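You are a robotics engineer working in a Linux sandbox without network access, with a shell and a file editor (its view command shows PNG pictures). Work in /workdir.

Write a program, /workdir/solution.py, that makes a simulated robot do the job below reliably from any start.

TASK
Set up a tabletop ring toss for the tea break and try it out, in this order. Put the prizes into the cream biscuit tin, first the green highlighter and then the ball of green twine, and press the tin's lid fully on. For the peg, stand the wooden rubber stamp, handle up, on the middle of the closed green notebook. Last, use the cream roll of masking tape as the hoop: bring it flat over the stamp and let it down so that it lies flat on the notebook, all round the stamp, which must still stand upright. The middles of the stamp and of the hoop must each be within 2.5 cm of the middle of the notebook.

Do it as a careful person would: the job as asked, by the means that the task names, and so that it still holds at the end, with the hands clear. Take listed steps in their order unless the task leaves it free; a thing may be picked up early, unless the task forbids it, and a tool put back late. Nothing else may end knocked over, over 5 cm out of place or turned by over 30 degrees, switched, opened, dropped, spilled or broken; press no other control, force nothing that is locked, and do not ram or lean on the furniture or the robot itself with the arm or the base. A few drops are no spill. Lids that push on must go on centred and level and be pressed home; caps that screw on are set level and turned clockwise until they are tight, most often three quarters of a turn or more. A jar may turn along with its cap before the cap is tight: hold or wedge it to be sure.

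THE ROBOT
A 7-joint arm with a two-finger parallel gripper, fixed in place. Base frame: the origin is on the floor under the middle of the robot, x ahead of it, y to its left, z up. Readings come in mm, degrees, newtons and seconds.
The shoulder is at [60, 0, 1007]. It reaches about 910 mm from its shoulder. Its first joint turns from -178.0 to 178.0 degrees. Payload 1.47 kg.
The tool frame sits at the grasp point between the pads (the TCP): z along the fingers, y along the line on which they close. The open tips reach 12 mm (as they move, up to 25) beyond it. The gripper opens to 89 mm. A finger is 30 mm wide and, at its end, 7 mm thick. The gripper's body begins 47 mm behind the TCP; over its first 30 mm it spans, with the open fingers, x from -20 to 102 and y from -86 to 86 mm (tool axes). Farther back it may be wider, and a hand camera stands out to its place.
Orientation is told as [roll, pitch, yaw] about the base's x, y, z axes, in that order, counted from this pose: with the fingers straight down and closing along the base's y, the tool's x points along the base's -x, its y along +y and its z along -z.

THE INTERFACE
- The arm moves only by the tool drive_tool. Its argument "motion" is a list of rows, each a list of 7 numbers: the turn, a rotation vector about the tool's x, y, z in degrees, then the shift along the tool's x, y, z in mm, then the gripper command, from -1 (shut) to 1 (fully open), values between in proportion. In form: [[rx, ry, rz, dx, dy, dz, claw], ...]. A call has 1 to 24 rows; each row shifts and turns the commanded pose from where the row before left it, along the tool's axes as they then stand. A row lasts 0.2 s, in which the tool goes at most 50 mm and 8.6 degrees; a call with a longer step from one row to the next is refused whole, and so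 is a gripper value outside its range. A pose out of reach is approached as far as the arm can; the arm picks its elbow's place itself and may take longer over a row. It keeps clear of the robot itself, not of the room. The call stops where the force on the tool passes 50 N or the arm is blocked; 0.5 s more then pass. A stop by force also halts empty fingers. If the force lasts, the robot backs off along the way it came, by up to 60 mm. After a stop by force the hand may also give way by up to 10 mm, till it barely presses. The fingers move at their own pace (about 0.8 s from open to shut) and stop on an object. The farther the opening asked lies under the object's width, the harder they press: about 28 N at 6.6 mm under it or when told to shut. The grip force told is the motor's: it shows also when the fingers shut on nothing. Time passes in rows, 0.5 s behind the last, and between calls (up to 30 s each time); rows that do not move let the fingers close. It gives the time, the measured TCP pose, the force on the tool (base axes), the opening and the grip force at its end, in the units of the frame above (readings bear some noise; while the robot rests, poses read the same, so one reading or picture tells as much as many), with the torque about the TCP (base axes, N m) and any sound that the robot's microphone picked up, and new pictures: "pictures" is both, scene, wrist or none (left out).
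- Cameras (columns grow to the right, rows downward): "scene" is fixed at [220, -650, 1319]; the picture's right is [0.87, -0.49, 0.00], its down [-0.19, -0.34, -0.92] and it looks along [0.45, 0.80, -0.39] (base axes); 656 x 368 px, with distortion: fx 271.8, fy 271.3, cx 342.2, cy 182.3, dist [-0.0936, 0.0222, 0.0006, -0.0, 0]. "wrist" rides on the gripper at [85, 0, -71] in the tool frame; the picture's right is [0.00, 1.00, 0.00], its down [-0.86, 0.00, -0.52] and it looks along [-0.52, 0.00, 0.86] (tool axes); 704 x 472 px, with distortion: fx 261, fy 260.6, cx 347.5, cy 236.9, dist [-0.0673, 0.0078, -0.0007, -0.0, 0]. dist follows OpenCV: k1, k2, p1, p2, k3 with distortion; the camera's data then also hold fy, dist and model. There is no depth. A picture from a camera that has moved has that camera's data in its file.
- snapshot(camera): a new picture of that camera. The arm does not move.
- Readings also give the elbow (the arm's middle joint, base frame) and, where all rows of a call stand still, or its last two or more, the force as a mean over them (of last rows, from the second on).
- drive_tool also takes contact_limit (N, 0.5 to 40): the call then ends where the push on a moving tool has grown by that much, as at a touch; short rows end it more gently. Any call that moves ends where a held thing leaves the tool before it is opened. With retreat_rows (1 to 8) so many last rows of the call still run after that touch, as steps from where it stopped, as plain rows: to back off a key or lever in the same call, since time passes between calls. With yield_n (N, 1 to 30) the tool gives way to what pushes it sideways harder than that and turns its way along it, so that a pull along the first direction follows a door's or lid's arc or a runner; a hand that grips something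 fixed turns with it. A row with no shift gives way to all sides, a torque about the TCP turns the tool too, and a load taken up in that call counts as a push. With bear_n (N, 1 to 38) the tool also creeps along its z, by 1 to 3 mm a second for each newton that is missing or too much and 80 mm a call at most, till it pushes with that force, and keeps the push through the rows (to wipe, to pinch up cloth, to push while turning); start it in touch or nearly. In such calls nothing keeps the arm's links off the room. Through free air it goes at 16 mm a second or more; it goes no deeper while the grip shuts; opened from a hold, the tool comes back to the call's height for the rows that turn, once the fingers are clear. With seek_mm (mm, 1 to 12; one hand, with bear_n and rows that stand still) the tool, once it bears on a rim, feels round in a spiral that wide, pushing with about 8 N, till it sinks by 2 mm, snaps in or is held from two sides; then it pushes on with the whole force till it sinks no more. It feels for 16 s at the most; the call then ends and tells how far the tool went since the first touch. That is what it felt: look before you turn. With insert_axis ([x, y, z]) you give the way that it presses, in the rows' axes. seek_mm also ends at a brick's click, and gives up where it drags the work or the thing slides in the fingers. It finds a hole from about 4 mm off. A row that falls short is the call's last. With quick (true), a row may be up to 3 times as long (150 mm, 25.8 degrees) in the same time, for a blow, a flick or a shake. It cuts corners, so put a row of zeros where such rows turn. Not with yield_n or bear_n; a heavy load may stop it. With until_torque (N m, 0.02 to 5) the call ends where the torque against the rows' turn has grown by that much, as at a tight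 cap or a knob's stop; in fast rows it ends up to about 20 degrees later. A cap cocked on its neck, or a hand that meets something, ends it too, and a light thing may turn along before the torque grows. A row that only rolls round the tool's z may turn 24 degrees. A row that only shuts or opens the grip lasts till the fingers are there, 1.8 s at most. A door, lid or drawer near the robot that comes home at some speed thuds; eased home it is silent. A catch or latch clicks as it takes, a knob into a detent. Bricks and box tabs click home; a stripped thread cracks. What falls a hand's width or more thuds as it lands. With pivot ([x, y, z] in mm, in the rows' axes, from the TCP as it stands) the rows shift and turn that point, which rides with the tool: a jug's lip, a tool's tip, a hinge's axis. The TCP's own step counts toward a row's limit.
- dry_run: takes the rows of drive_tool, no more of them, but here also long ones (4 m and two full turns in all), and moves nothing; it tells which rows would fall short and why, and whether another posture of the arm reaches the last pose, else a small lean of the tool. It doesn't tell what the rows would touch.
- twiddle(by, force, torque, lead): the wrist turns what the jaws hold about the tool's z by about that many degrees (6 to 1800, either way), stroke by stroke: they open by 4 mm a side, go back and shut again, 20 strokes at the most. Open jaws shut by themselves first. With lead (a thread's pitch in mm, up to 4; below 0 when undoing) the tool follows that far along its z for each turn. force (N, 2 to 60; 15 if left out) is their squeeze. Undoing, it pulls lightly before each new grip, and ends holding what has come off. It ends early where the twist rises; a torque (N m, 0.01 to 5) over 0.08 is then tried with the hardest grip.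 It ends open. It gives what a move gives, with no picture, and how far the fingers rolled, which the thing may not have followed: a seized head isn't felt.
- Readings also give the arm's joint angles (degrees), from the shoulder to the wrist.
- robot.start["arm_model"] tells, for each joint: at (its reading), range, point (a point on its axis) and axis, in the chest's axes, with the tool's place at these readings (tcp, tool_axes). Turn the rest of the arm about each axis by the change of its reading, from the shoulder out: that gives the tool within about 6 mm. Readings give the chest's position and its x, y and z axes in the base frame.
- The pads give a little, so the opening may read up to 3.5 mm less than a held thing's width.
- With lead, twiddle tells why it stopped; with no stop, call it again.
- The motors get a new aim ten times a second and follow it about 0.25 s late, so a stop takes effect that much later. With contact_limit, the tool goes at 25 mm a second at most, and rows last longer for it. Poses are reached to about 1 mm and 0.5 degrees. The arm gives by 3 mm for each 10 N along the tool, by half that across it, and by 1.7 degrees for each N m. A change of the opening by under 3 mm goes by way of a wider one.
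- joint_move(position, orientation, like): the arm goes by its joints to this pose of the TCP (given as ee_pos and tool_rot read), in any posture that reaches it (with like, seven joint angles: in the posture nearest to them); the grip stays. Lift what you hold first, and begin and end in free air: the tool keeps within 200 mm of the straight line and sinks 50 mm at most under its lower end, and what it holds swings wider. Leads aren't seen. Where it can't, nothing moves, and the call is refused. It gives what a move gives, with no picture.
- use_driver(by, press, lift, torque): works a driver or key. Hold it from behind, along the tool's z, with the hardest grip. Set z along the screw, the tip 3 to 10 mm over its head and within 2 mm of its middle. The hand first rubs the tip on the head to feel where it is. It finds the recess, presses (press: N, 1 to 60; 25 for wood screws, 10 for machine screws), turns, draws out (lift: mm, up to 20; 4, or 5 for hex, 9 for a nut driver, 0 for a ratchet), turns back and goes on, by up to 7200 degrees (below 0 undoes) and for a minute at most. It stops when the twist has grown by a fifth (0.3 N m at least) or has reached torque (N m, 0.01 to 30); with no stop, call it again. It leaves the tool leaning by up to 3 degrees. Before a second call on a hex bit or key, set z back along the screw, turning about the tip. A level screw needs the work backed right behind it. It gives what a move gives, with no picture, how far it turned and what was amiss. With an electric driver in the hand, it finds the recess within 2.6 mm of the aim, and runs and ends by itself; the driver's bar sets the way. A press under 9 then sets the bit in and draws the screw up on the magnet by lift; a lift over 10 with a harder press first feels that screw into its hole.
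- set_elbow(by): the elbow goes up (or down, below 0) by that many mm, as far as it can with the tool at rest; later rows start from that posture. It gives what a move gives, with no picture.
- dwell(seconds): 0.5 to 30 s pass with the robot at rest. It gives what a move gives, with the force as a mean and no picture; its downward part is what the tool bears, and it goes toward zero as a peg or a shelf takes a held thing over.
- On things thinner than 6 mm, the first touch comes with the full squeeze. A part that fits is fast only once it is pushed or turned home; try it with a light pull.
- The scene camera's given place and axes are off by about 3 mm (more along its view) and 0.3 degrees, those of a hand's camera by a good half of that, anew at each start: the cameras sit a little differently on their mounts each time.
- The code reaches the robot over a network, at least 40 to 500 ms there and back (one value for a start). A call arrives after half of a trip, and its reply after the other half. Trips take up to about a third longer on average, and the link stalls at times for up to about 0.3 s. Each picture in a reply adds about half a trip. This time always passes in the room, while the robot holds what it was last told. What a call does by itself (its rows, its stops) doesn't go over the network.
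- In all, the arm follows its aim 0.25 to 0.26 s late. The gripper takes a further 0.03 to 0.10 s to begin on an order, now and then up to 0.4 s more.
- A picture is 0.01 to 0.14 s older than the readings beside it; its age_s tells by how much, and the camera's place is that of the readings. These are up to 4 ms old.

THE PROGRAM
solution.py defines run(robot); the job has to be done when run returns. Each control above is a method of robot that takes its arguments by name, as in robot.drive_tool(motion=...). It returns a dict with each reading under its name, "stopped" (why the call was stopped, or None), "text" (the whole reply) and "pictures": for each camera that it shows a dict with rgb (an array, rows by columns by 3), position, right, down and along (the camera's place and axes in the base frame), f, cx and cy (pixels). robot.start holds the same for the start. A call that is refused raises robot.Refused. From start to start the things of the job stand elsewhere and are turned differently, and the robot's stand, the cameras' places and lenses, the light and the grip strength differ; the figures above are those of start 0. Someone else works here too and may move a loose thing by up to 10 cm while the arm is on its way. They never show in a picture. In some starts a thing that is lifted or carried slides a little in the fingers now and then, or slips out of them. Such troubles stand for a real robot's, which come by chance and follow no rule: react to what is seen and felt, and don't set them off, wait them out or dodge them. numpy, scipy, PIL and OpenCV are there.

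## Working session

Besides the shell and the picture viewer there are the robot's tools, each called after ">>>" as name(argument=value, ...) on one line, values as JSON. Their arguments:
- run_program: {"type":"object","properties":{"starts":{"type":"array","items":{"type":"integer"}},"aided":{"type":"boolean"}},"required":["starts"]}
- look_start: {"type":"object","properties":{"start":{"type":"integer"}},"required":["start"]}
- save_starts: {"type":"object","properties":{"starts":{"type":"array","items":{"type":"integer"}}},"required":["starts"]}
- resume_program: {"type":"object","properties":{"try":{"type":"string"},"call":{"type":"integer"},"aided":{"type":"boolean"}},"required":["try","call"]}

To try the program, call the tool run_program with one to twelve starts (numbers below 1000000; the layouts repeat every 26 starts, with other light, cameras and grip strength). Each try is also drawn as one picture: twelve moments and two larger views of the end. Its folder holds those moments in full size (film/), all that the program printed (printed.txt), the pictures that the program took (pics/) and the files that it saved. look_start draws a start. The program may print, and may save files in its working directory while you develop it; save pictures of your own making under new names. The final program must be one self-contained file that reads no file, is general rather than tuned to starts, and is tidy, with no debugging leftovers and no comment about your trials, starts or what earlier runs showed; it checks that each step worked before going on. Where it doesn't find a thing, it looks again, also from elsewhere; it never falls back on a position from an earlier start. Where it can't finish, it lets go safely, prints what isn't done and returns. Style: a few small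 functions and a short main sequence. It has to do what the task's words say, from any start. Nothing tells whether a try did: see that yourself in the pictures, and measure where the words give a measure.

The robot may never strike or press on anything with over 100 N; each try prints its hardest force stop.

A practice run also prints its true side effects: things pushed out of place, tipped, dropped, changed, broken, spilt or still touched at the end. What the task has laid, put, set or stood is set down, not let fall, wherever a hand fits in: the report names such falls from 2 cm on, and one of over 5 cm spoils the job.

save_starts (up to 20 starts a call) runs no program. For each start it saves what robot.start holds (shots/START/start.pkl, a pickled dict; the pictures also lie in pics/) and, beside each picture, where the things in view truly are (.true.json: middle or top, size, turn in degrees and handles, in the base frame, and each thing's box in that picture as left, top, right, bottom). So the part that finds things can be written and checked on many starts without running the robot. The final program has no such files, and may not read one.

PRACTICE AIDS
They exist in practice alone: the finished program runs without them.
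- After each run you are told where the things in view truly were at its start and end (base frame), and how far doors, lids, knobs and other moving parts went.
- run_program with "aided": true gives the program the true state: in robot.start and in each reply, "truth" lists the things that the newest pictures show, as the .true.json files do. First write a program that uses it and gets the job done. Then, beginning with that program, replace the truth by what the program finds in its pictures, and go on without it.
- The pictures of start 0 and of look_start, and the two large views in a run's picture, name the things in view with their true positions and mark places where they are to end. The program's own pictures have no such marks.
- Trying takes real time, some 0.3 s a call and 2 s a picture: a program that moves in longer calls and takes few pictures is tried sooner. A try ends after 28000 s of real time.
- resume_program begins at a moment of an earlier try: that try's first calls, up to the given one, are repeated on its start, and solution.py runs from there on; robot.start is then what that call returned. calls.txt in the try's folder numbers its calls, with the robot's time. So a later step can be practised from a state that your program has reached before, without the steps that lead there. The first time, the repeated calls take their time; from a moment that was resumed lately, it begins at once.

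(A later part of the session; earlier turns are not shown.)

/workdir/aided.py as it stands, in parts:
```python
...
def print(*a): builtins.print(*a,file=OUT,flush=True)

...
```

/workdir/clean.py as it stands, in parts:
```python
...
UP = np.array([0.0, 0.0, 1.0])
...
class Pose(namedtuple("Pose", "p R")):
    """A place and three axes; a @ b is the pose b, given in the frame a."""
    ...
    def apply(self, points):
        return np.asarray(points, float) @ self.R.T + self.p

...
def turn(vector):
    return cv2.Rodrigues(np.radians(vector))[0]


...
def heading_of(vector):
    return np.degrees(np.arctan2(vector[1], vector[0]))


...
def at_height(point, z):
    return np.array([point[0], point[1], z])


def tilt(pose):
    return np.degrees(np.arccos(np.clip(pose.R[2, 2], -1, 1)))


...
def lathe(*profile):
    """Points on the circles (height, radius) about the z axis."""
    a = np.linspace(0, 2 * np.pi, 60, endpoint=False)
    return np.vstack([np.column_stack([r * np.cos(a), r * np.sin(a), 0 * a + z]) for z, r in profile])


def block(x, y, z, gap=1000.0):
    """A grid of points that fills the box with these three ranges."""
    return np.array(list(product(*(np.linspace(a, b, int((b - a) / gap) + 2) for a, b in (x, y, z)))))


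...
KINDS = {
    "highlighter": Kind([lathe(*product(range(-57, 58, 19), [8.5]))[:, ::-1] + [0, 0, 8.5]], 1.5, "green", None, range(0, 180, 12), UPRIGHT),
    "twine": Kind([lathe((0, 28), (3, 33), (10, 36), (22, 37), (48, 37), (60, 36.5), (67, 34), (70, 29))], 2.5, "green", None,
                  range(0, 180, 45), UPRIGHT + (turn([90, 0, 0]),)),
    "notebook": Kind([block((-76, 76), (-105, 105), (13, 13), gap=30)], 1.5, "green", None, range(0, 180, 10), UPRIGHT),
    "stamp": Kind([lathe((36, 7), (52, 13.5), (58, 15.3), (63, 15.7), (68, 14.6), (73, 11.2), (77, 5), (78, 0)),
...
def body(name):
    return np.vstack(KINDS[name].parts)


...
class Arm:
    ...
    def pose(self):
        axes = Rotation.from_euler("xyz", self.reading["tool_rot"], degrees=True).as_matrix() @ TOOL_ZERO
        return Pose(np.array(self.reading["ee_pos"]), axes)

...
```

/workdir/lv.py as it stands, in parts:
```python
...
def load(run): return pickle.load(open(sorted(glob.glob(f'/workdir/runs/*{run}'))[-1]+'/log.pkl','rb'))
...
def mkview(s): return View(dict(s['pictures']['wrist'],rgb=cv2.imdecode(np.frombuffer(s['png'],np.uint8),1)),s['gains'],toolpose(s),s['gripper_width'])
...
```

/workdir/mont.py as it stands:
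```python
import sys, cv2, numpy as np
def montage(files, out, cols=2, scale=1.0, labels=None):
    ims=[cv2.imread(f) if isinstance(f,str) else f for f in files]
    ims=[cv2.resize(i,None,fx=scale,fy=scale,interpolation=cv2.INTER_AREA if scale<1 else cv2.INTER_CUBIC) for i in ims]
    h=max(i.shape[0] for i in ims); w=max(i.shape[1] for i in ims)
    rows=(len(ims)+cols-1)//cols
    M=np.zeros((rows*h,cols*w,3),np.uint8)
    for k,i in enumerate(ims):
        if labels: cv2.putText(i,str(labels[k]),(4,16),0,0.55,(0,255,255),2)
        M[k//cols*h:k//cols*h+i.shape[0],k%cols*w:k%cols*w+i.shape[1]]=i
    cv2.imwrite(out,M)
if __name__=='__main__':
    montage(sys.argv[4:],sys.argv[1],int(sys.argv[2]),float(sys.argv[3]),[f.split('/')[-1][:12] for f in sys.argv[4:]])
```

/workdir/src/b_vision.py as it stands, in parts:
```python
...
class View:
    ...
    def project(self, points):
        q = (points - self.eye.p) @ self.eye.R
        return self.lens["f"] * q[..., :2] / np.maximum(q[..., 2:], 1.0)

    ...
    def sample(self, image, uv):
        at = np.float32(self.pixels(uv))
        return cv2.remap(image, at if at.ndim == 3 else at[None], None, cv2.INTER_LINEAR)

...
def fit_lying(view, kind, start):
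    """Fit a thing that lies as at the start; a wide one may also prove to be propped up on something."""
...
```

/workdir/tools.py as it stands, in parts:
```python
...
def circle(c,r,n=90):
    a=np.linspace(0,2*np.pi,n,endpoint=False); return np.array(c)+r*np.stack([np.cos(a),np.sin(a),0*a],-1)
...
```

View /workdir/runs/015_start41/film.png

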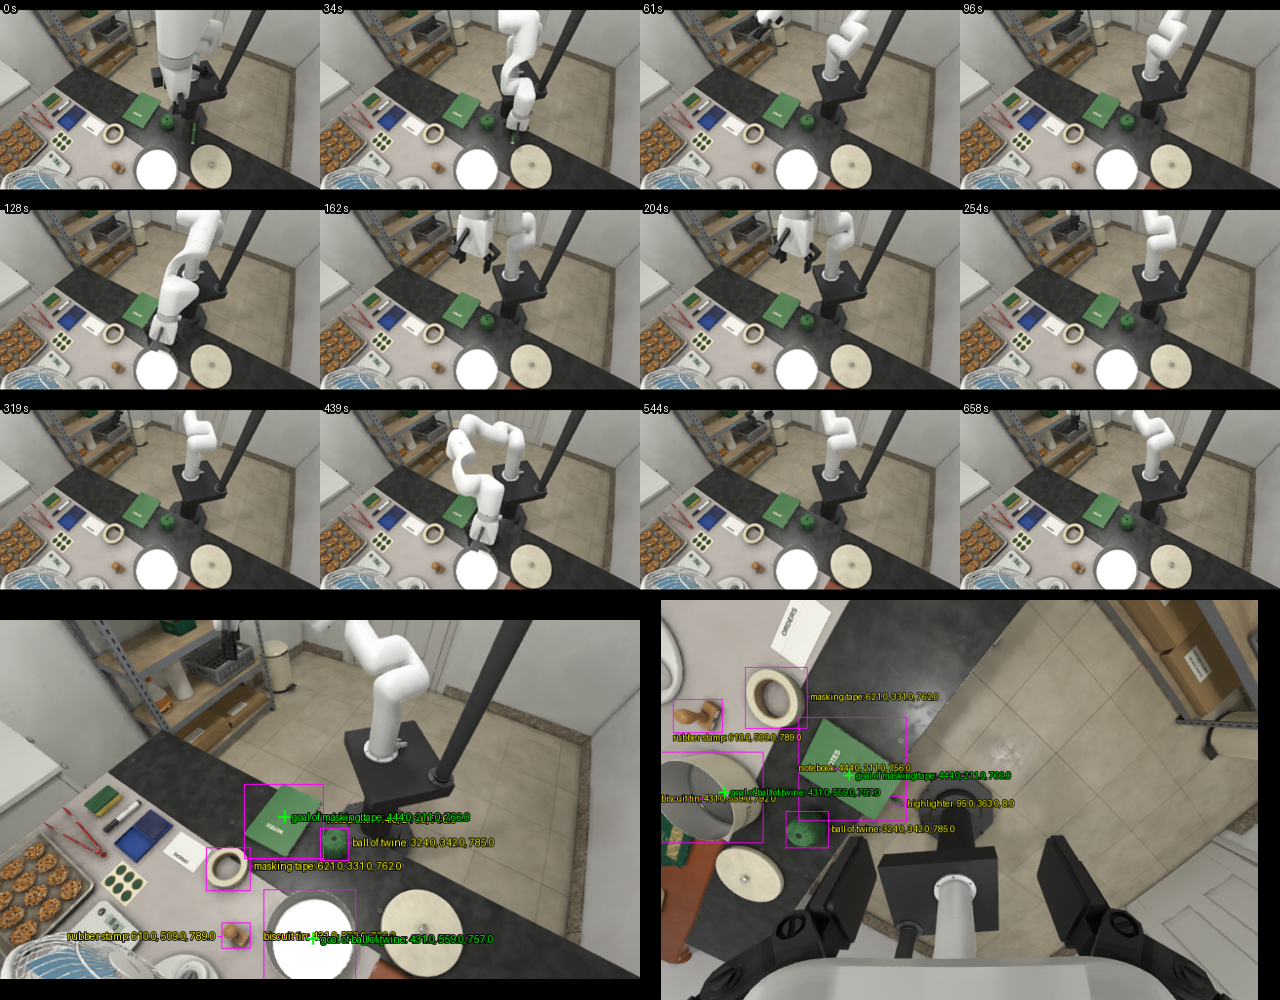

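```bash
cd /workdir && grep -n -A14 "MISHAP stopped" runs/015_start42/out.txt | cut -c1-200 | head -24; grep -n -B3 "MISHAP stopped" runs/015_start42/out.txt | cut -c1-200; echo; grep -n -E "touch_down|MISHAP|held high|best_grasp" runs/015_start40/out.txt | cut -c1-200 | head -50;  grep -n -B2 "MISHAP" runs/015_start44/out.txt | cut -c1-200; sed -n 174,215p runs/015_start28/out.txt | cut -c1-190
```

```text
103:MISHAP stopped in row 7: the held thing left the tool; the commanded pose is now the measured one
104-  t110.0 find>travel>go n4 p[604.3, 67.9, 895.9] F[0.0, 0.3, -0.3] w88.8 f0.0 q[9, 6, -2, 136, 2, 6, -2] e1294  
105-  VIEW 22 close_tin>find
106-      refit highlighter score 0.99 share 1.00 at [686.9 104.8 754. ] moved [-0.3 -0.1  0. ] turned 0.0 tilt 0.0
107-      refit twine score 0.97 share 1.00 at [685.6  44.1 754. ] moved [-0.3 -0.   0. ] turned 1.7 tilt 0.0
108-      refit tin score 0.85 share 0.97 at [677.1  75.8 750. ] moved [-0.1 -0.3  0. ] turned 0.2 tilt 0.0
109-      refit lid score 0.00 share 1.00 at [669.7  81.8 750. ] moved [-6.6  3.7  0. ] turned 1.1 tilt 0.0
110-  VIEW 23 close_tin>find
111-      refit highlighter score 0.99 share 1.00 at [687.1 104.8 754. ] moved [0.2 0.  0. ] turned 0.0 tilt 0.0
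112-      refit twine score 0.97 share 1.00 at [685.9  44.  754. ] moved [ 0.4 -0.1  0. ] turned 1.4 tilt 0.0
113-      refit tin score 0.81 share 0.97 at [677.2  75.8 750. ] moved [0.2 0.  0. ] turned 2.1 tilt 0.0
114-      refit lid score 0.00 share 1.00 at [670.1  81.8 750. ] moved [-6.2  3.7  0. ] turned 5.9 tilt 0.0
115-    search lid False  cpu 0.3
116-  t113.4 survey>travel>go n9 p[465.3, -108.6, 1170.6] F[0.0, -0.4, -0.1] w88.8 f0.1 q[-3, -34, -9, 126, -8, 57, 6] e1279  
117-  VIEW 24 close_tin>find>survey
100-  t103.8 close_tin>pick>grip n1 p[543.6, 304.5, 797.9] F[0.4, 0.0, 1.5] w21.2 f27.8 q[26, 25, 6, 122, -6, 15, 4] e1253  
101-  t105.5 pick>rise>go n5 p[543.1, 305.3, 904.5] F[1.2, 0.2, -0.4] w21.2 f28.5 q[24, 12, 8, 119, -2, 31, 2] e1282  
102-  t107.7 bring>travel>go n7 p[669.2, 77.8, 902.9] F[-0.7, 0.0, -0.6] w0.1 f20.9 q[10, 20, -3, 108, 0, 34, 4] e1261 STOP ['stopped in row 7: the held thing left the tool; the commanded pose is now 
103:MISHAP stopped in row 7: the held thing left the tool; the commanded pose is now the measured one

24:    best_grasp highlighter cost 33.6 choice 10 cpu 0.2
38:      held highlighter score 0.96 share 0.71 at [457.4 551.1 868.2] moved [ 0.5 -0.2 -0.5] turned 2.0 tilt 2.1
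43:      held highlighter score 0.97 share 0.70 at [458.4 550.5 783.5] moved [ 0.2  0.3 -1.2] turned 1.3 tilt 1.3
45:  t57.8 touch_down>come_down>go n1 p[430.4, 523.1, 813.8] F[0.0, 0.4, -0.1] w15.7 f28.1 q[41, 33, 14, 107, -31, 20, 34] e1226  
46:  t60.9 touch_down>come_down n24 p[432.2, 522.5, 799.8] F[1.1, 0.4, -0.2] w15.7 f27.5 q[42, 35, 13, 107, -32, 19, 34] e1219 STOP 
47:    touch_down highlighter 17.8 cpu 0.0
51:      held highlighter score 0.96 share 0.69 at [459.  550.8 868.1] moved [ 0.2 -0.3 -1.3] turned 0.4 tilt 0.2
55:      held highlighter score 0.97 share 0.70 at [457.7 551.  783.1] moved [ 0.2 -0.  -1.7] turned 0.7 tilt 0.7
57:  t72.2 touch_down>come_down n24 p[429.7, 523.1, 802.3] F[0.8, -0.4, 1.2] w15.7 f27.7 q[43, 34, 12, 107, -32, 19, 36] e1224 STOP 
58:    touch_down highlighter 20.9 cpu 0.0
62:      held highlighter score 0.97 share 0.68 at [459.3 553.1 869.1] moved [-0.1 -0.2 -1.5] turned 0.1 tilt 0.2
67:      held highlighter score 0.98 share 0.69 at [457.7 553.3 782.2] moved [ 0.6  0.1 -1.2] turned 0.2 tilt 0.2
69:  t84.2 touch_down>come_down n24 p[428.6, 524.4, 802.9] F[0.2, -0.5, 0.9] w15.7 f27.8 q[43, 34, 12, 108, -32, 18, 36] e1220 STOP 
70:    touch_down highlighter 21.6 cpu 0.0
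71:MISHAP the highlighter doesn't come to rest at the right height
75:  t97.7 touch_down>come_down n22 p[245.8, 334.4, 781.7] F[0.2, -0.3, -0.4] w15.7 f28.1 q[-8, 6, 63, 153, -88, 14, 104] e1298 STOP 
76:    touch_down highlighter 4.4 cpu 0.0
86:    best_grasp highlighter cost 25.9 choice 16 cpu 0.1
102:      held highlighter score 0.96 share 0.56 at [450.2 548.3 870. ] moved [-0.3  0.3 -1. ] turned 2.0 tilt 2.1
107:      held highlighter score 0.97 share 0.61 at [450.7 549.8 784.6] moved [-1.   0.6 -1.2] turned 2.0 tilt 1.3
109:  t134.9 touch_down>come_down>go n1 p[436.2, 522.9, 814.1] F[-0.7, 0.8, 0.0] w15.4 f27.8 q[16, 40, 35, 109, -69, 10, 43] e1202  
110:  t137.4 touch_down>come_down n24 p[436.7, 522.8, 804.3] F[0.2, -0.3, 0.3] w15.4 f27.6 q[18, 41, 34, 108, -71, 10, 45] e1199 STOP 
111:    touch_down highlighter 22.3 cpu 0.0
114:      held highlighter score 0.97 share 0.56 at [493.4 514.9 869.2] moved [ 0.9 -0.7 -1.3] turned 1.1 tilt 0.9
119:      held highlighter score 0.97 share 0.58 at [491.8 517.9 783.6] moved [-0.8  0.7 -1. ] turned 1.7 tilt 1.4
121:  t147.0 touch_down>come_down>go n1 p[471.2, 494.1, 812.9] F[-0.8, -0.4, -0.3] w15.4 f27.5 q[21, 37, 27, 109, -77, 11, 66] e1214  
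122:  t149.6 touch_down>come_down n24 p[471.4, 494.5, 802.9] F[1.1, 0.4, -0.3] w15.4 f27.9 q[22, 38, 26, 108, -79, 11, 68] e1208 STOP 
123:    touch_down highlighter 21.3 cpu 0.0
126:      held highlighter score 0.97 share 0.60 at [457.6 553.4 869.3] moved [-0.   0.6 -1.4] turned 0.3 tilt 0.1
131:      held highlighter score 0.96 share 0.61 at [457.4 549.  781.7] moved [ 0.1 -0.2 -1.6] turned 1.1 tilt 1.0
133:  t160.4 touch_down>come_down n24 p[438.0, 527.4, 803.8] F[-0.4, -0.6, -0.2] w15.4 f27.3 q[28, 38, 26, 107, -81, 15, 73] e1210 STOP 
134:    touch_down highlighter 22.8 cpu 0.0
135:MISHAP the highlighter doesn't come to rest at the right height
138:  t170.4 touch_down>come_down>go n1 p[253.0, 347.7, 797.9] F[0.4, -0.6, -0.9] w15.4 f28.2 q[-7, 5, 73, 152, -92, 29, 129] e1299  
139:  t173.6 touch_down>come_down n22 p[252.1, 347.7, 782.5] F[0.4, -0.3, -0.3] w15.4 f27.8 q[-3, 13, 70, 152, -98, 36, 133] e1291 STOP 
140:    touch_down highlighter 5.5 cpu 0.0
150:    best_grasp highlighter cost 10.2 choice 11 cpu 0.1
166:      held highlighter score 0.97 share 0.57 at [492.3 515.  867.7] moved [ 0.   0.3 -2.3] turned 3.3 tilt 3.2
171:      held highlighter score 0.97 share 0.60 at [491.4 516.3 779.7] moved [-1.1  1.1 -2.7] turned 1.8 tilt 1.4
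173:  t211.6 touch_down>come_down>go n1 p[476.7, 498.6, 812.2] F[-0.5, 0.6, 0.6] w15.7 f27.9 q[-106, -36, 156, 107, 32, 17, -17] e1212  
174:  t216.2 touch_down>come_down n24 p[475.6, 498.1, 787.8] F[0.2, -0.3, 0.8] w15.7 f28.0 q[-107, -39, 158, 106, 34, 14, -19] e1201 STOP 
175:    touch_down highlighter 5.0 cpu 0.0
187:    best_grasp twine cost 0.0 choice 19 cpu 0.0
209:  t253.1 touch_down>come_down>go n1 p[439.6, 543.1, 827.1] F[-0.2, -0.5, -0.9] w71.9 f27.7 q[-107, -53, 143, 71, 47, 71, -109] e1153  
210:  t258.4 touch_down>come_down n24 p[439.7, 542.8, 797.5] F[-0.5, -0.2, 0.9] w71.9 f27.5 q[-106, -55, 143, 73, 49, 67, -111] e1140 STOP 
211:    touch_down twine 0.2 cpu 0.0
223:    best_grasp lid cost 1.0 choice 7 cpu 0.0
245:  t299.4 touch_down>come_down n24 p[460.2, 513.4, 869.3] F[0.1, -0.1, 0.6] w21.1 f27.4 q[-81, -47, 120, 96, 55, 48, -32] e1186 STOP 
246:    touch_down lid 1.2 cpu 0.0
256:    best_grasp stamp cost 1.5 choice 6 cpu 0.0
31-  t38.6 move>pick>grip n1 p[413.6, 438.2, 777.7] F[0.6, 0.8, -0.3] w15.6 f22.8 q[31, 34, 22, 105, -18, 44, 68] e1221  
32-  t40.6 pick>rise>go n5 p[413.1, 439.3, 897.5] F[0.5, 0.3, 0.5] w0.2 f16.9 q[29, 24, 26, 100, -12, 59, 64] e1257 STOP ['stopped in row 5: the held thing left the tool; the commanded pose is now the
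33:MISHAP stopped in row 5: the held thing left the tool; the commanded pose is now the measured one
--
150-  t163.9 pick>rise>go n5 p[735.1, -15.4, 928.6] F[0.0, 0.0, 0.1] w0.0 f18.3 q[-11, 25, 12, 101, -28, 28, 37] e1251  
151-  t164.7 bring>travel>go n11 p[735.4, -15.2, 928.8] F[-1.0, -0.1, 0.9] w0.0 f18.4 q[-11, 26, 12, 101, -28, 28, 37] e1251 STOP ['stopped in row 1: the held thing left the tool; the commanded pose i
152:MISHAP stopped in row 1: the held thing left the tool; the commanded pose is now the measured one
  t170.3 find>travel>go n10 p[425.7, 171.8, 900.9] F[-0.2, 0.2, 0.8] w88.2 f0.1 q[30, -20, -6, 158, -6, 19, 4] e1301  
  VIEW 36 move>seen_in_place>find
      refit notebook score 0.97 share 1.00 at [462.1 187.2 750. ] moved [-0.3 -0.2  0. ] turned 0.1 tilt 0.0
      refit stamp score 0.89 share 1.00 at [451.9 194.3 775.5] moved [-3.8  2.7  0. ] turned 0.1 tilt 87.0
    best_grasp stamp cost 6.3 choice 1 cpu 0.0
  t173.4 pick>travel>go n10 p[380.4, 228.7, 885.9] F[0.1, -0.6, 0.2] w54.5 f0.0 q[-15, -22, 71, 151, -52, 41, 123] e1286  
  VIEW 37 move>pick>aim_at
      refit stamp score 0.55 share 1.00 at [455.4 192.4 775.5] moved [ 3.5 -1.9  0. ] turned 0.5 tilt 87.0
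MISHAP the stamp is no longer where it was
  t176.6 find>travel>go n10 p[426.2, 168.8, 901.9] F[0.1, 0.6, -0.2] w88.4 f0.0 q[-75, -27, 79, 132, -126, -42, 125] e1272  
  VIEW 38 move>seen_in_place>find
      refit notebook score 0.95 share 1.00 at [462.1 187.5 750. ] moved [-0.   0.3  0. ] turned 0.1 tilt 0.0
      refit stamp score 0.88 share 1.00 at [451.7 194.4 775.5] moved [-0.2  0.2  0. ] turned 0.1 tilt 87.0
    best_grasp stamp cost 10.2 choice 0 cpu 0.0
  t180.0 pick>travel>go n10 p[389.7, 219.0, 888.6] F[0.0, 0.9, 0.4] w54.7 f0.0 q[-75, -116, 58, 135, -90, -92, 175] e905  ['out of reach, approached as far as the arm can: row 9 (row 9: join
  t180.8 pick>travel>go n2 p[389.7, 219.1, 888.9] F[0.5, -0.6, -0.3] w54.7 f0.1 q[-75, -116, 58, 135, -90, -92, 175] e905  ['out of reach, approached as far as the arm can: row 1 (row 1: joi
MISHAP the arm fell short
  t183.6 find>travel>go n8 p[423.9, 168.7, 902.2] F[-0.1, -0.7, 0.7] w88.6 f0.1 q[-87, -67, 73, 137, -95, -78, 106] e1134  
  t184.4 find>travel>go n1 p[426.1, 170.9, 901.0] F[-0.5, 0.3, 0.7] w88.6 f0.1 q[-86, -66, 74, 136, -96, -76, 107] e1139  
  VIEW 39 move>seen_in_place>find
      refit notebook score 0.97 share 1.00 at [462.2 187.2 750. ] moved [ 0.1 -0.3  0. ] turned 0.1 tilt 0.0
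      refit stamp score 0.88 share 1.00 at [451.9 194.  775.5] moved [ 0.2 -0.4  0. ] turned 0.1 tilt 87.0
    best_grasp stamp cost 10.3 choice 1 cpu 0.0
  t187.4 pick>travel>go n10 p[388.8, 218.7, 888.4] F[0.1, 0.7, 0.6] w54.2 f0.1 q[-68, -110, 62, 137, -94, -82, 175] e927  ['out of reach, approached as far as the arm can: row 9 (row 9: join
  t188.2 pick>travel>go n2 p[389.0, 218.4, 889.2] F[-0.8, -0.5, -0.3] w54.2 f0.1 q[-70, -115, 60, 137, -91, -87, 175] e906  ['out of reach, approached as far as the arm can: row 1 (row 1: jo
MISHAP the arm fell short
  t190.8 find>travel>go n8 p[425.9, 170.9, 901.0] F[0.9, -0.1, 0.2] w88.3 f0.0 q[-87, -68, 73, 136, -95, -78, 106] e1127  
  VIEW 40 move>seen_in_place>find
      refit notebook score 0.97 share 1.00 at [462.1 187.2 750. ] moved [-0.1 -0.   0. ] turned 0.1 tilt 0.0
      refit stamp score 0.88 share 1.00 at [451.9 194.2 775.5] moved [0.1 0.2 0. ] turned 0.1 tilt 87.0
    best_grasp stamp cost 14.2 choice 0 cpu 0.0
  t193.9 pick>travel>go n10 p[389.1, 217.9, 888.7] F[-0.1, 0.0, -0.2] w54.4 f0.0 q[-74, -116, 58, 135, -90, -91, 175] e908  ['out of reach, approached as far as the arm can: row 9 (row 9: jo
  t194.7 pick>travel>go n2 p[388.3, 217.3, 888.6] F[0.4, -0.4, 0.0] w54.4 f0.1 q[-74, -116, 58, 136, -90, -91, 175] e905  ['out of reach, approached as far as the arm can: row 1 (row 1: join
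MISHAP the arm fell short
  t197.3 find>travel>go n8 p[425.2, 170.0, 901.9] F[-1.1, -0.4, -0.3] w88.2 f0.0 q[-87, -67, 73, 136, -96, -77, 106] e1136  
  VIEW 41 move>seen_in_place>find
      refit notebook score 0.96 share 1.00 at [462.2 187.1 750. ] moved [ 0.2 -0.1  0. ] turned 0.0 tilt 0.0
      refit stamp score 0.89 share 1.00 at [452.  194.1 775.5] moved [ 0.  -0.1  0. ] turned 0.2 tilt 87.0
    best_grasp stamp cost 14.3 choice 1 cpu 0.0
  t200.3 pick>travel>go n10 p[389.4, 218.7, 888.8] F[-0.3, -0.2, -0.1] w54.4 f0.0 q[-68, -111, 62, 137, -94, -82, 176] e925  ['out of reach, approached as far as the arm can: row 9 (row 9: j
  t201.0 pick>travel>go n2 p[388.7, 218.5, 888.9] F[0.0, -0.5, -0.4] w54.4 f0.1 q[-71, -115, 60, 137, -91, -87, 175] e906  ['out of reach, approached as far as the arm can: row 1 (row 1: joi
MISHAP the arm fell short
```

```bash
cd /workdir && python3 lv.py 015_start28 3 0.8 33 34 35 37 015_start42:22 015_start42:24
```

```text
(no output)
```

View /workdir/v/a.png

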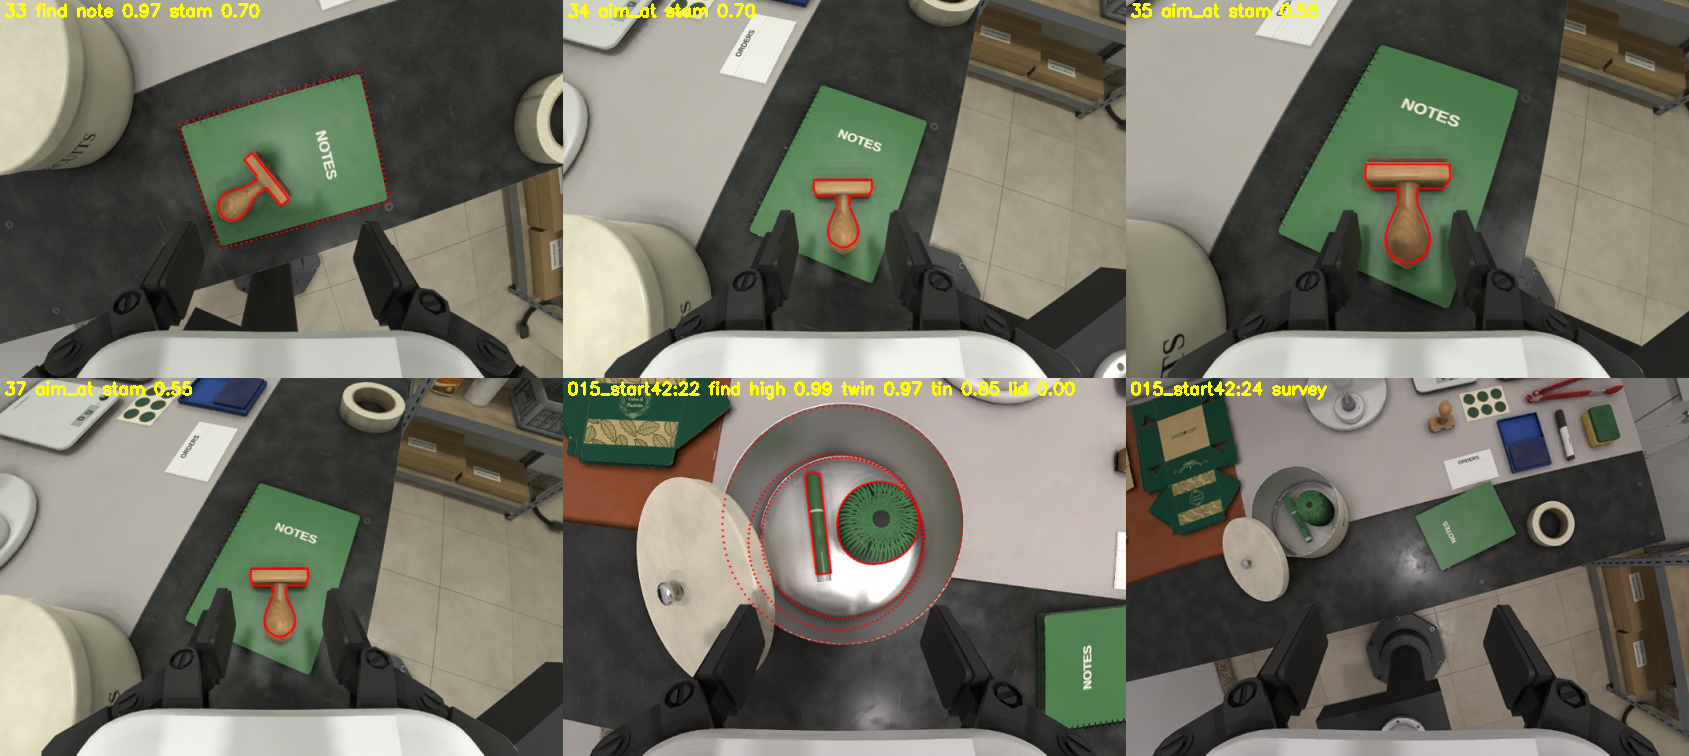

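```bash
cd /workdir && cat > dbg6.py <<'E'
from lv import *
ims=[]
for run,i,box,m in [('015_start28',35,(240,170,460,360),'wood'),('015_start28',37,(260,200,440,350),'wood'),('015_start42',22,(40,60,400,400),'cream')]:
    s=load(run)[i][1]; v=mkview(s); x0,y0,x1,y1=box
    for im in (v.lens['rgb'][...,::-1], np.uint8(np.dstack([v.maps[m]]*3)*255)):
        ims.append(cv2.resize(im[y0:y1,x0:x1],(420,360),interpolation=cv2.INTER_NEAREST))
    if m=='wood':
        h=cv2.cvtColor(v.rgb,cv2.COLOR_RGB2HSV); y=(300 if i==35 else 303)
        print(np.round(h[y,325:383:2].T,2))
cv2.imwrite('v/a.png',np.vstack([np.hstack(ims[0::2]),np.hstack(ims[1::2])]))
E
python3 dbg6.py
```

```text
[[ 46.39  33.45  31.83  31.5   30.29  30.07  29.61  30.27  29.62  29.55
   29.01  28.77  28.72  29.48  29.61  29.12  29.45  29.02  29.28  29.79
   30.33  30.73  30.91  31.51  32.29  32.78  37.43  71.74 123.31]
 [  0.37   0.51   0.52   0.52   0.53   0.53   0.53   0.52   0.5    0.48
    0.47   0.44   0.41   0.38   0.39   0.43   0.45   0.49   0.49   0.49
    0.49   0.53   0.55   0.52   0.52   0.52   0.47   0.24   0.19]
 [  0.37   0.41   0.45   0.46   0.44   0.43   0.43   0.45   0.48   0.49
    0.5    0.51   0.52   0.54   0.54   0.53   0.53   0.51   0.52   0.53
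    0.52   0.48   0.45   0.44   0.43   0.4    0.38   0.4    0.45]]
[[130.87 133.   120.85  53.51  34.21  32.22  32.26  31.26  31.21  31.51
   31.79  31.7   31.71  31.65  31.74  32.02  32.06  31.64  31.86  32.31
   33.72  51.35 117.73 129.57 131.43 129.3  127.41 127.03 126.72]
 [  0.19   0.19   0.15   0.26   0.48   0.5    0.51   0.52   0.51   0.51
    0.48   0.46   0.45   0.46   0.49   0.48   0.48   0.51   0.51   0.51
    0.46   0.26   0.16   0.2    0.21   0.22   0.23   0.23   0.24]
 [  0.51   0.51   0.5    0.46   0.53   0.6    0.62   0.64   0.65   0.66
    0.68   0.71   0.71   0.71   0.67   0.68   0.68   0.64   0.62   0.59
    0.55   0.48   0.5    0.51   0.51   0.53   0.54   0.54   0.54]]
```

View /workdir/v/a.png

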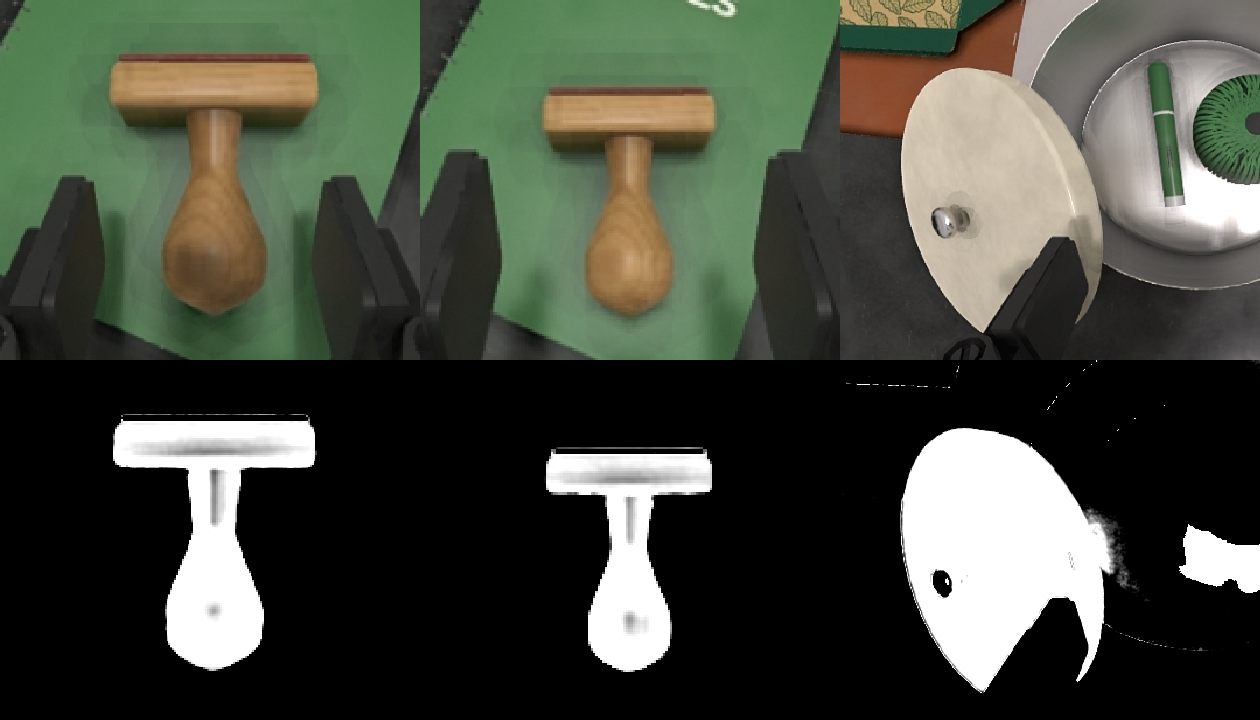

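```bash
cd /workdir && cat > dbg6.py <<'E'
from lv import *
L=load('015_start28'); ims=[]
for i in (33,36,35):
    s=L[i][1]; v=mkview(s); f=[f for f in s['fits'] if f[0]=='stamp'][-1]; pose=Pose(f[1],f[2])
    if i==33: print(pose.R.round(2), pose.apply([0,0,39]))
    z,x=np.mgrid[-10:95:0.2,-40:40:0.2]
    g=pose.apply(np.dstack([x,0*x,z]).reshape(-1,3)).reshape(*x.shape,3)
    im=np.uint8(np.clip(v.sample(v.rgb,v.project(g))*255*1.3,0,255))[...,::-1].copy()
    w=v.sample(v.maps['wood'],v.project(g))
    print(i,[(zz,round(float((w[int((zz+10)*5)]>0.5).sum()*0.1),1)) for zz in range(2,86,3)])
    for k in range(-10,95,10): cv2.line(im,(0,(k+10)*5),(20,(k+10)*5),(255,255,255)); cv2.putText(im,str(k),(22,(k+10)*5+4),0,0.4,(255,255,255))
    for p in body('stamp'): cv2.circle(im,(int((p[0]+40)*5),int((p[2]+10)*5)),1,(255,0,0),-1)
    ims.append(im[::-1][::-1])
cv2.imwrite('v/a.png',np.hstack(ims))
E
python3 dbg6.py; python3 -c "
import json;d=json.load(open('/workdir/start0/pics/000_scene.json'));print(d.keys())"; ls shots | head -3; python3 - <<'E'
import json,glob
for f in sorted(glob.glob('/workdir/shots/*/pics/*wrist.true.json')+glob.glob('/workdir/shots/*/*wrist.true.json'))[:1]:
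    print(json.dumps(json.load(open(f)))[:1500])
E
```

```text
[[-0.43  0.05 -0.9 ]
 [-0.9  -0.02  0.43]
 [-0.    1.    0.05]] [416.86586838 211.25655705 777.49988378]
33 [(2, 0.0), (5, 0.0), (8, 30.3), (11, 31.6), (14, 31.7), (17, 31.7), (20, 31.2), (23, 7.9), (26, 7.3), (29, 7.0), (32, 6.8), (35, 6.5), (38, 6.4), (41, 6.9), (44, 8.0), (47, 9.1), (50, 10.0), (53, 11.2), (56, 12.6), (59, 13.7), (62, 14.1), (65, 14.2), (68, 14.1), (71, 13.2), (74, 11.7), (77, 7.7), (80, 0.0), (83, 0.0)]
36 [(2, 0.0), (5, 0.0), (8, 0.7), (11, 31.4), (14, 31.7), (17, 31.6), (20, 31.3), (23, 8.6), (26, 7.2), (29, 6.9), (32, 6.8), (35, 6.7), (38, 6.4), (41, 6.8), (44, 7.9), (47, 8.8), (50, 9.8), (53, 11.1), (56, 12.3), (59, 13.3), (62, 14.0), (65, 14.1), (68, 13.9), (71, 13.5), (74, 12.2), (77, 8.1), (80, 0.0), (83, 0.0)]
35 [(2, 19.1), (5, 32.7), (8, 33.0), (11, 32.9), (14, 32.7), (17, 31.8), (20, 7.6), (23, 8.1), (26, 7.9), (29, 7.5), (32, 7.1), (35, 7.0), (38, 6.5), (41, 7.0), (44, 7.9), (47, 9.0), (50, 10.0), (53, 11.2), (56, 12.3), (59, 13.5), (62, 14.2), (65, 14.4), (68, 14.0), (71, 13.8), (74, 12.3), (77, 8.6), (80, 2.2), (83, 0.0)]
dict_keys(['position', 'right', 'down', 'along', 'f', 'cx', 'cy', 'fy', 'dist', 'model', 'age_s'])
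0
1
10
{"time_s": 0.0, "things": [{"name": "highlighter", "centre": [238.0, 385.0, 758.0], "size": [122.0, 17.0, 17.0], "yaw": -172.0, "tilt": 0, "foot_top_z": [750.0, 767.0], "box": [574, -14, 627, 91]}, {"name": "biscuit tin", "centre": [435.0, 517.0, 792.0], "size": [196.0, 196.0, 85.0], "yaw": -123.0, "tilt": 0, "foot_top_z": [750.0, 835.0], "box": [561, 112, 714, 242]}, {"name": "ball of twine", "centre": [361.0, 335.0, 785.0], "size": [73.0, 73.0, 70.0], "yaw": -15.0, "tilt": 0, "foot_top_z": [750.0, 820.0], "box": [517, 100, 590, 159]}, {"name": "rubber stamp", "centre": [720.0, 354.0, 789.0], "size": [62.0, 32.0, 78.0], "yaw": -45.0, "tilt": 0, "foot_top_z": [750.0, 828.0], "handles": [[720.0, 354.0, 811.0]], "box": [479, 281, 511, 318]}, {"name": "notebook", "centre": [539.0, 303.0, 756.0], "size": [155.0, 210.0, 13.0], "yaw": -48.0, "tilt": 0, "foot_top_z": [750.0, 763.0], "box": [429, 157, 547, 277]}, {"name": "masking tape", "centre": [579.0, 59.0, 762.0], "size": [112.0, 112.0, 25.0], "yaw": 112.0, "tilt": 0, "foot_top_z": [750.0, 775.0], "box": [337, 214, 396, 269]}]}
```

View /workdir/v/a.png

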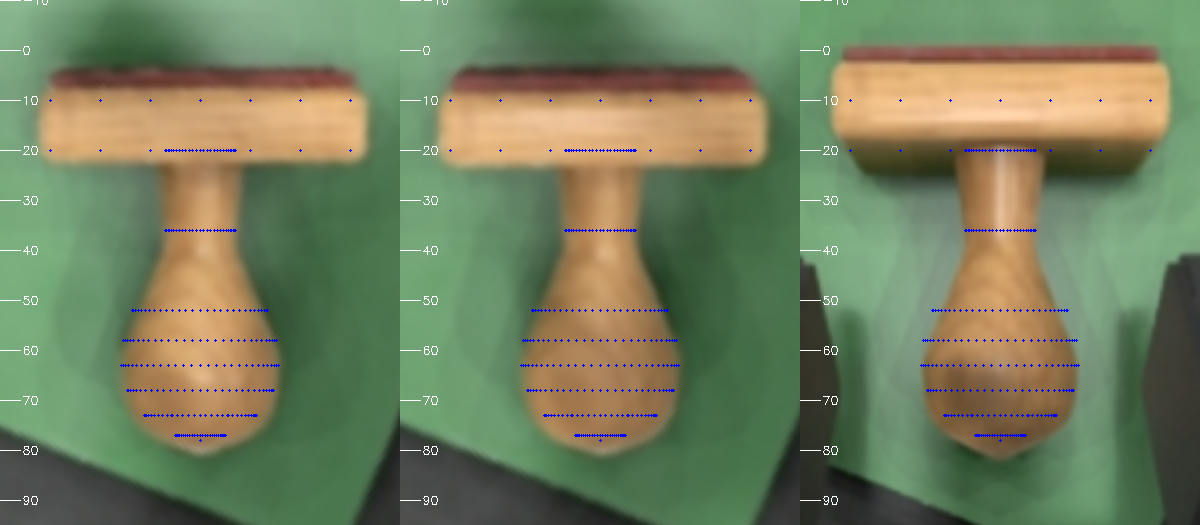

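```bash
cd /workdir && cat > dbg7.py <<'E'
from lv import *
import os
data=[]
for d in sorted(glob.glob('runs/01[45]_*')):
    for t,s in pickle.load(open(d+'/log.pkl','rb')):
        for f in s['fits']:
            if f[0]=='stamp' and f[3]>0.45 and 'check_load' not in t:
                data.append((d,t,mkview(s),Pose(f[1],f[2])))
up=[x for x in data if tilt(x[3])<45]; ly=[x for x in data if tilt(x[3])>45][:7]
print(len(up),len(ly))
K=KINDS['stamp']
ball=lathe((36,6.8),(46,10.5),(52,13.2),(57,15),(61,15.4),(66,14.7),(70,12.8),(73.5,9),(76,5),(78,0))
neck=lathe((18,8),(36,6.8))
def b(x,y,z0,z1): return block((-x,x),(-y,y),(z0,z1),gap=12)
def ch(x,y,z0,z1,c): return np.vstack([block((-x,x),(-y+c,y-c),(z0,z1),gap=12),block((-x+c,x-c),(-y,y),(z0,z1),gap=12)])
for name,parts in [('old',K.parts),('a',[ball,neck,b(30.5,15,4,18)]),('b',[ball,neck,b(30,14.5,5,18)]),('c',[ball,neck,b(30,14,6,18)]),('d',[ball,neck,ch(31,15.5,4.5,18,2.5)]),('e',[ball,neck,ch(31,15.5,5.5,18.5,3)]),('f',[K.parts[0],neck,ch(31,15.5,5.5,18.5,3)])]:
    k=K._replace(parts=parts)
    su=np.array([fit_lying(v,k,p).score for _,_,v,p in up])
    sl=[]
    for _,_,v,p in ly:
        R=turn(UP*(heading_of(p.R[:,2])+90))@turn([90,0,0]); sl.append(fit_lying(v,k,Pose(at_height(p.p,778.6),R)).score)
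    print(name,'up mean %.3f'%su.mean(),np.sort(su)[:6].round(2),'lying',np.round(sl,2))
E
python3 dbg7.py
```

```text
111 7
old up mean 0.988 [0.79 0.86 0.89 0.93 0.94 0.94] lying [0.85 0.72 0.62 0.94 0.67 0.95 0.96]
a up mean 0.968 [0.87 0.91 0.91 0.92 0.92 0.93] lying [0.97 0.8  0.81 0.79 0.8  0.79 0.79]
b up mean 0.989 [0.95 0.95 0.95 0.96 0.97 0.97] lying [1.   0.83 0.83 0.97 0.81 0.97 0.97]
c up mean 0.995 [0.94 0.96 0.96 0.97 0.98 0.98] lying [0.99 0.82 0.83 0.98 0.81 0.98 0.99]
d up mean 0.978 [0.87 0.89 0.9  0.91 0.91 0.91] lying [0.98 0.8  0.81 0.84 0.8  0.8  0.81]
e up mean 0.976 [0.89 0.9  0.9  0.9  0.91 0.91] lying [0.98 0.81 0.8  0.92 0.8  0.81 0.92]
f up mean 0.989 [0.89 0.9  0.92 0.93 0.94 0.94] lying [0.98 0.82 0.83 0.98 0.81 0.97 0.98]
```

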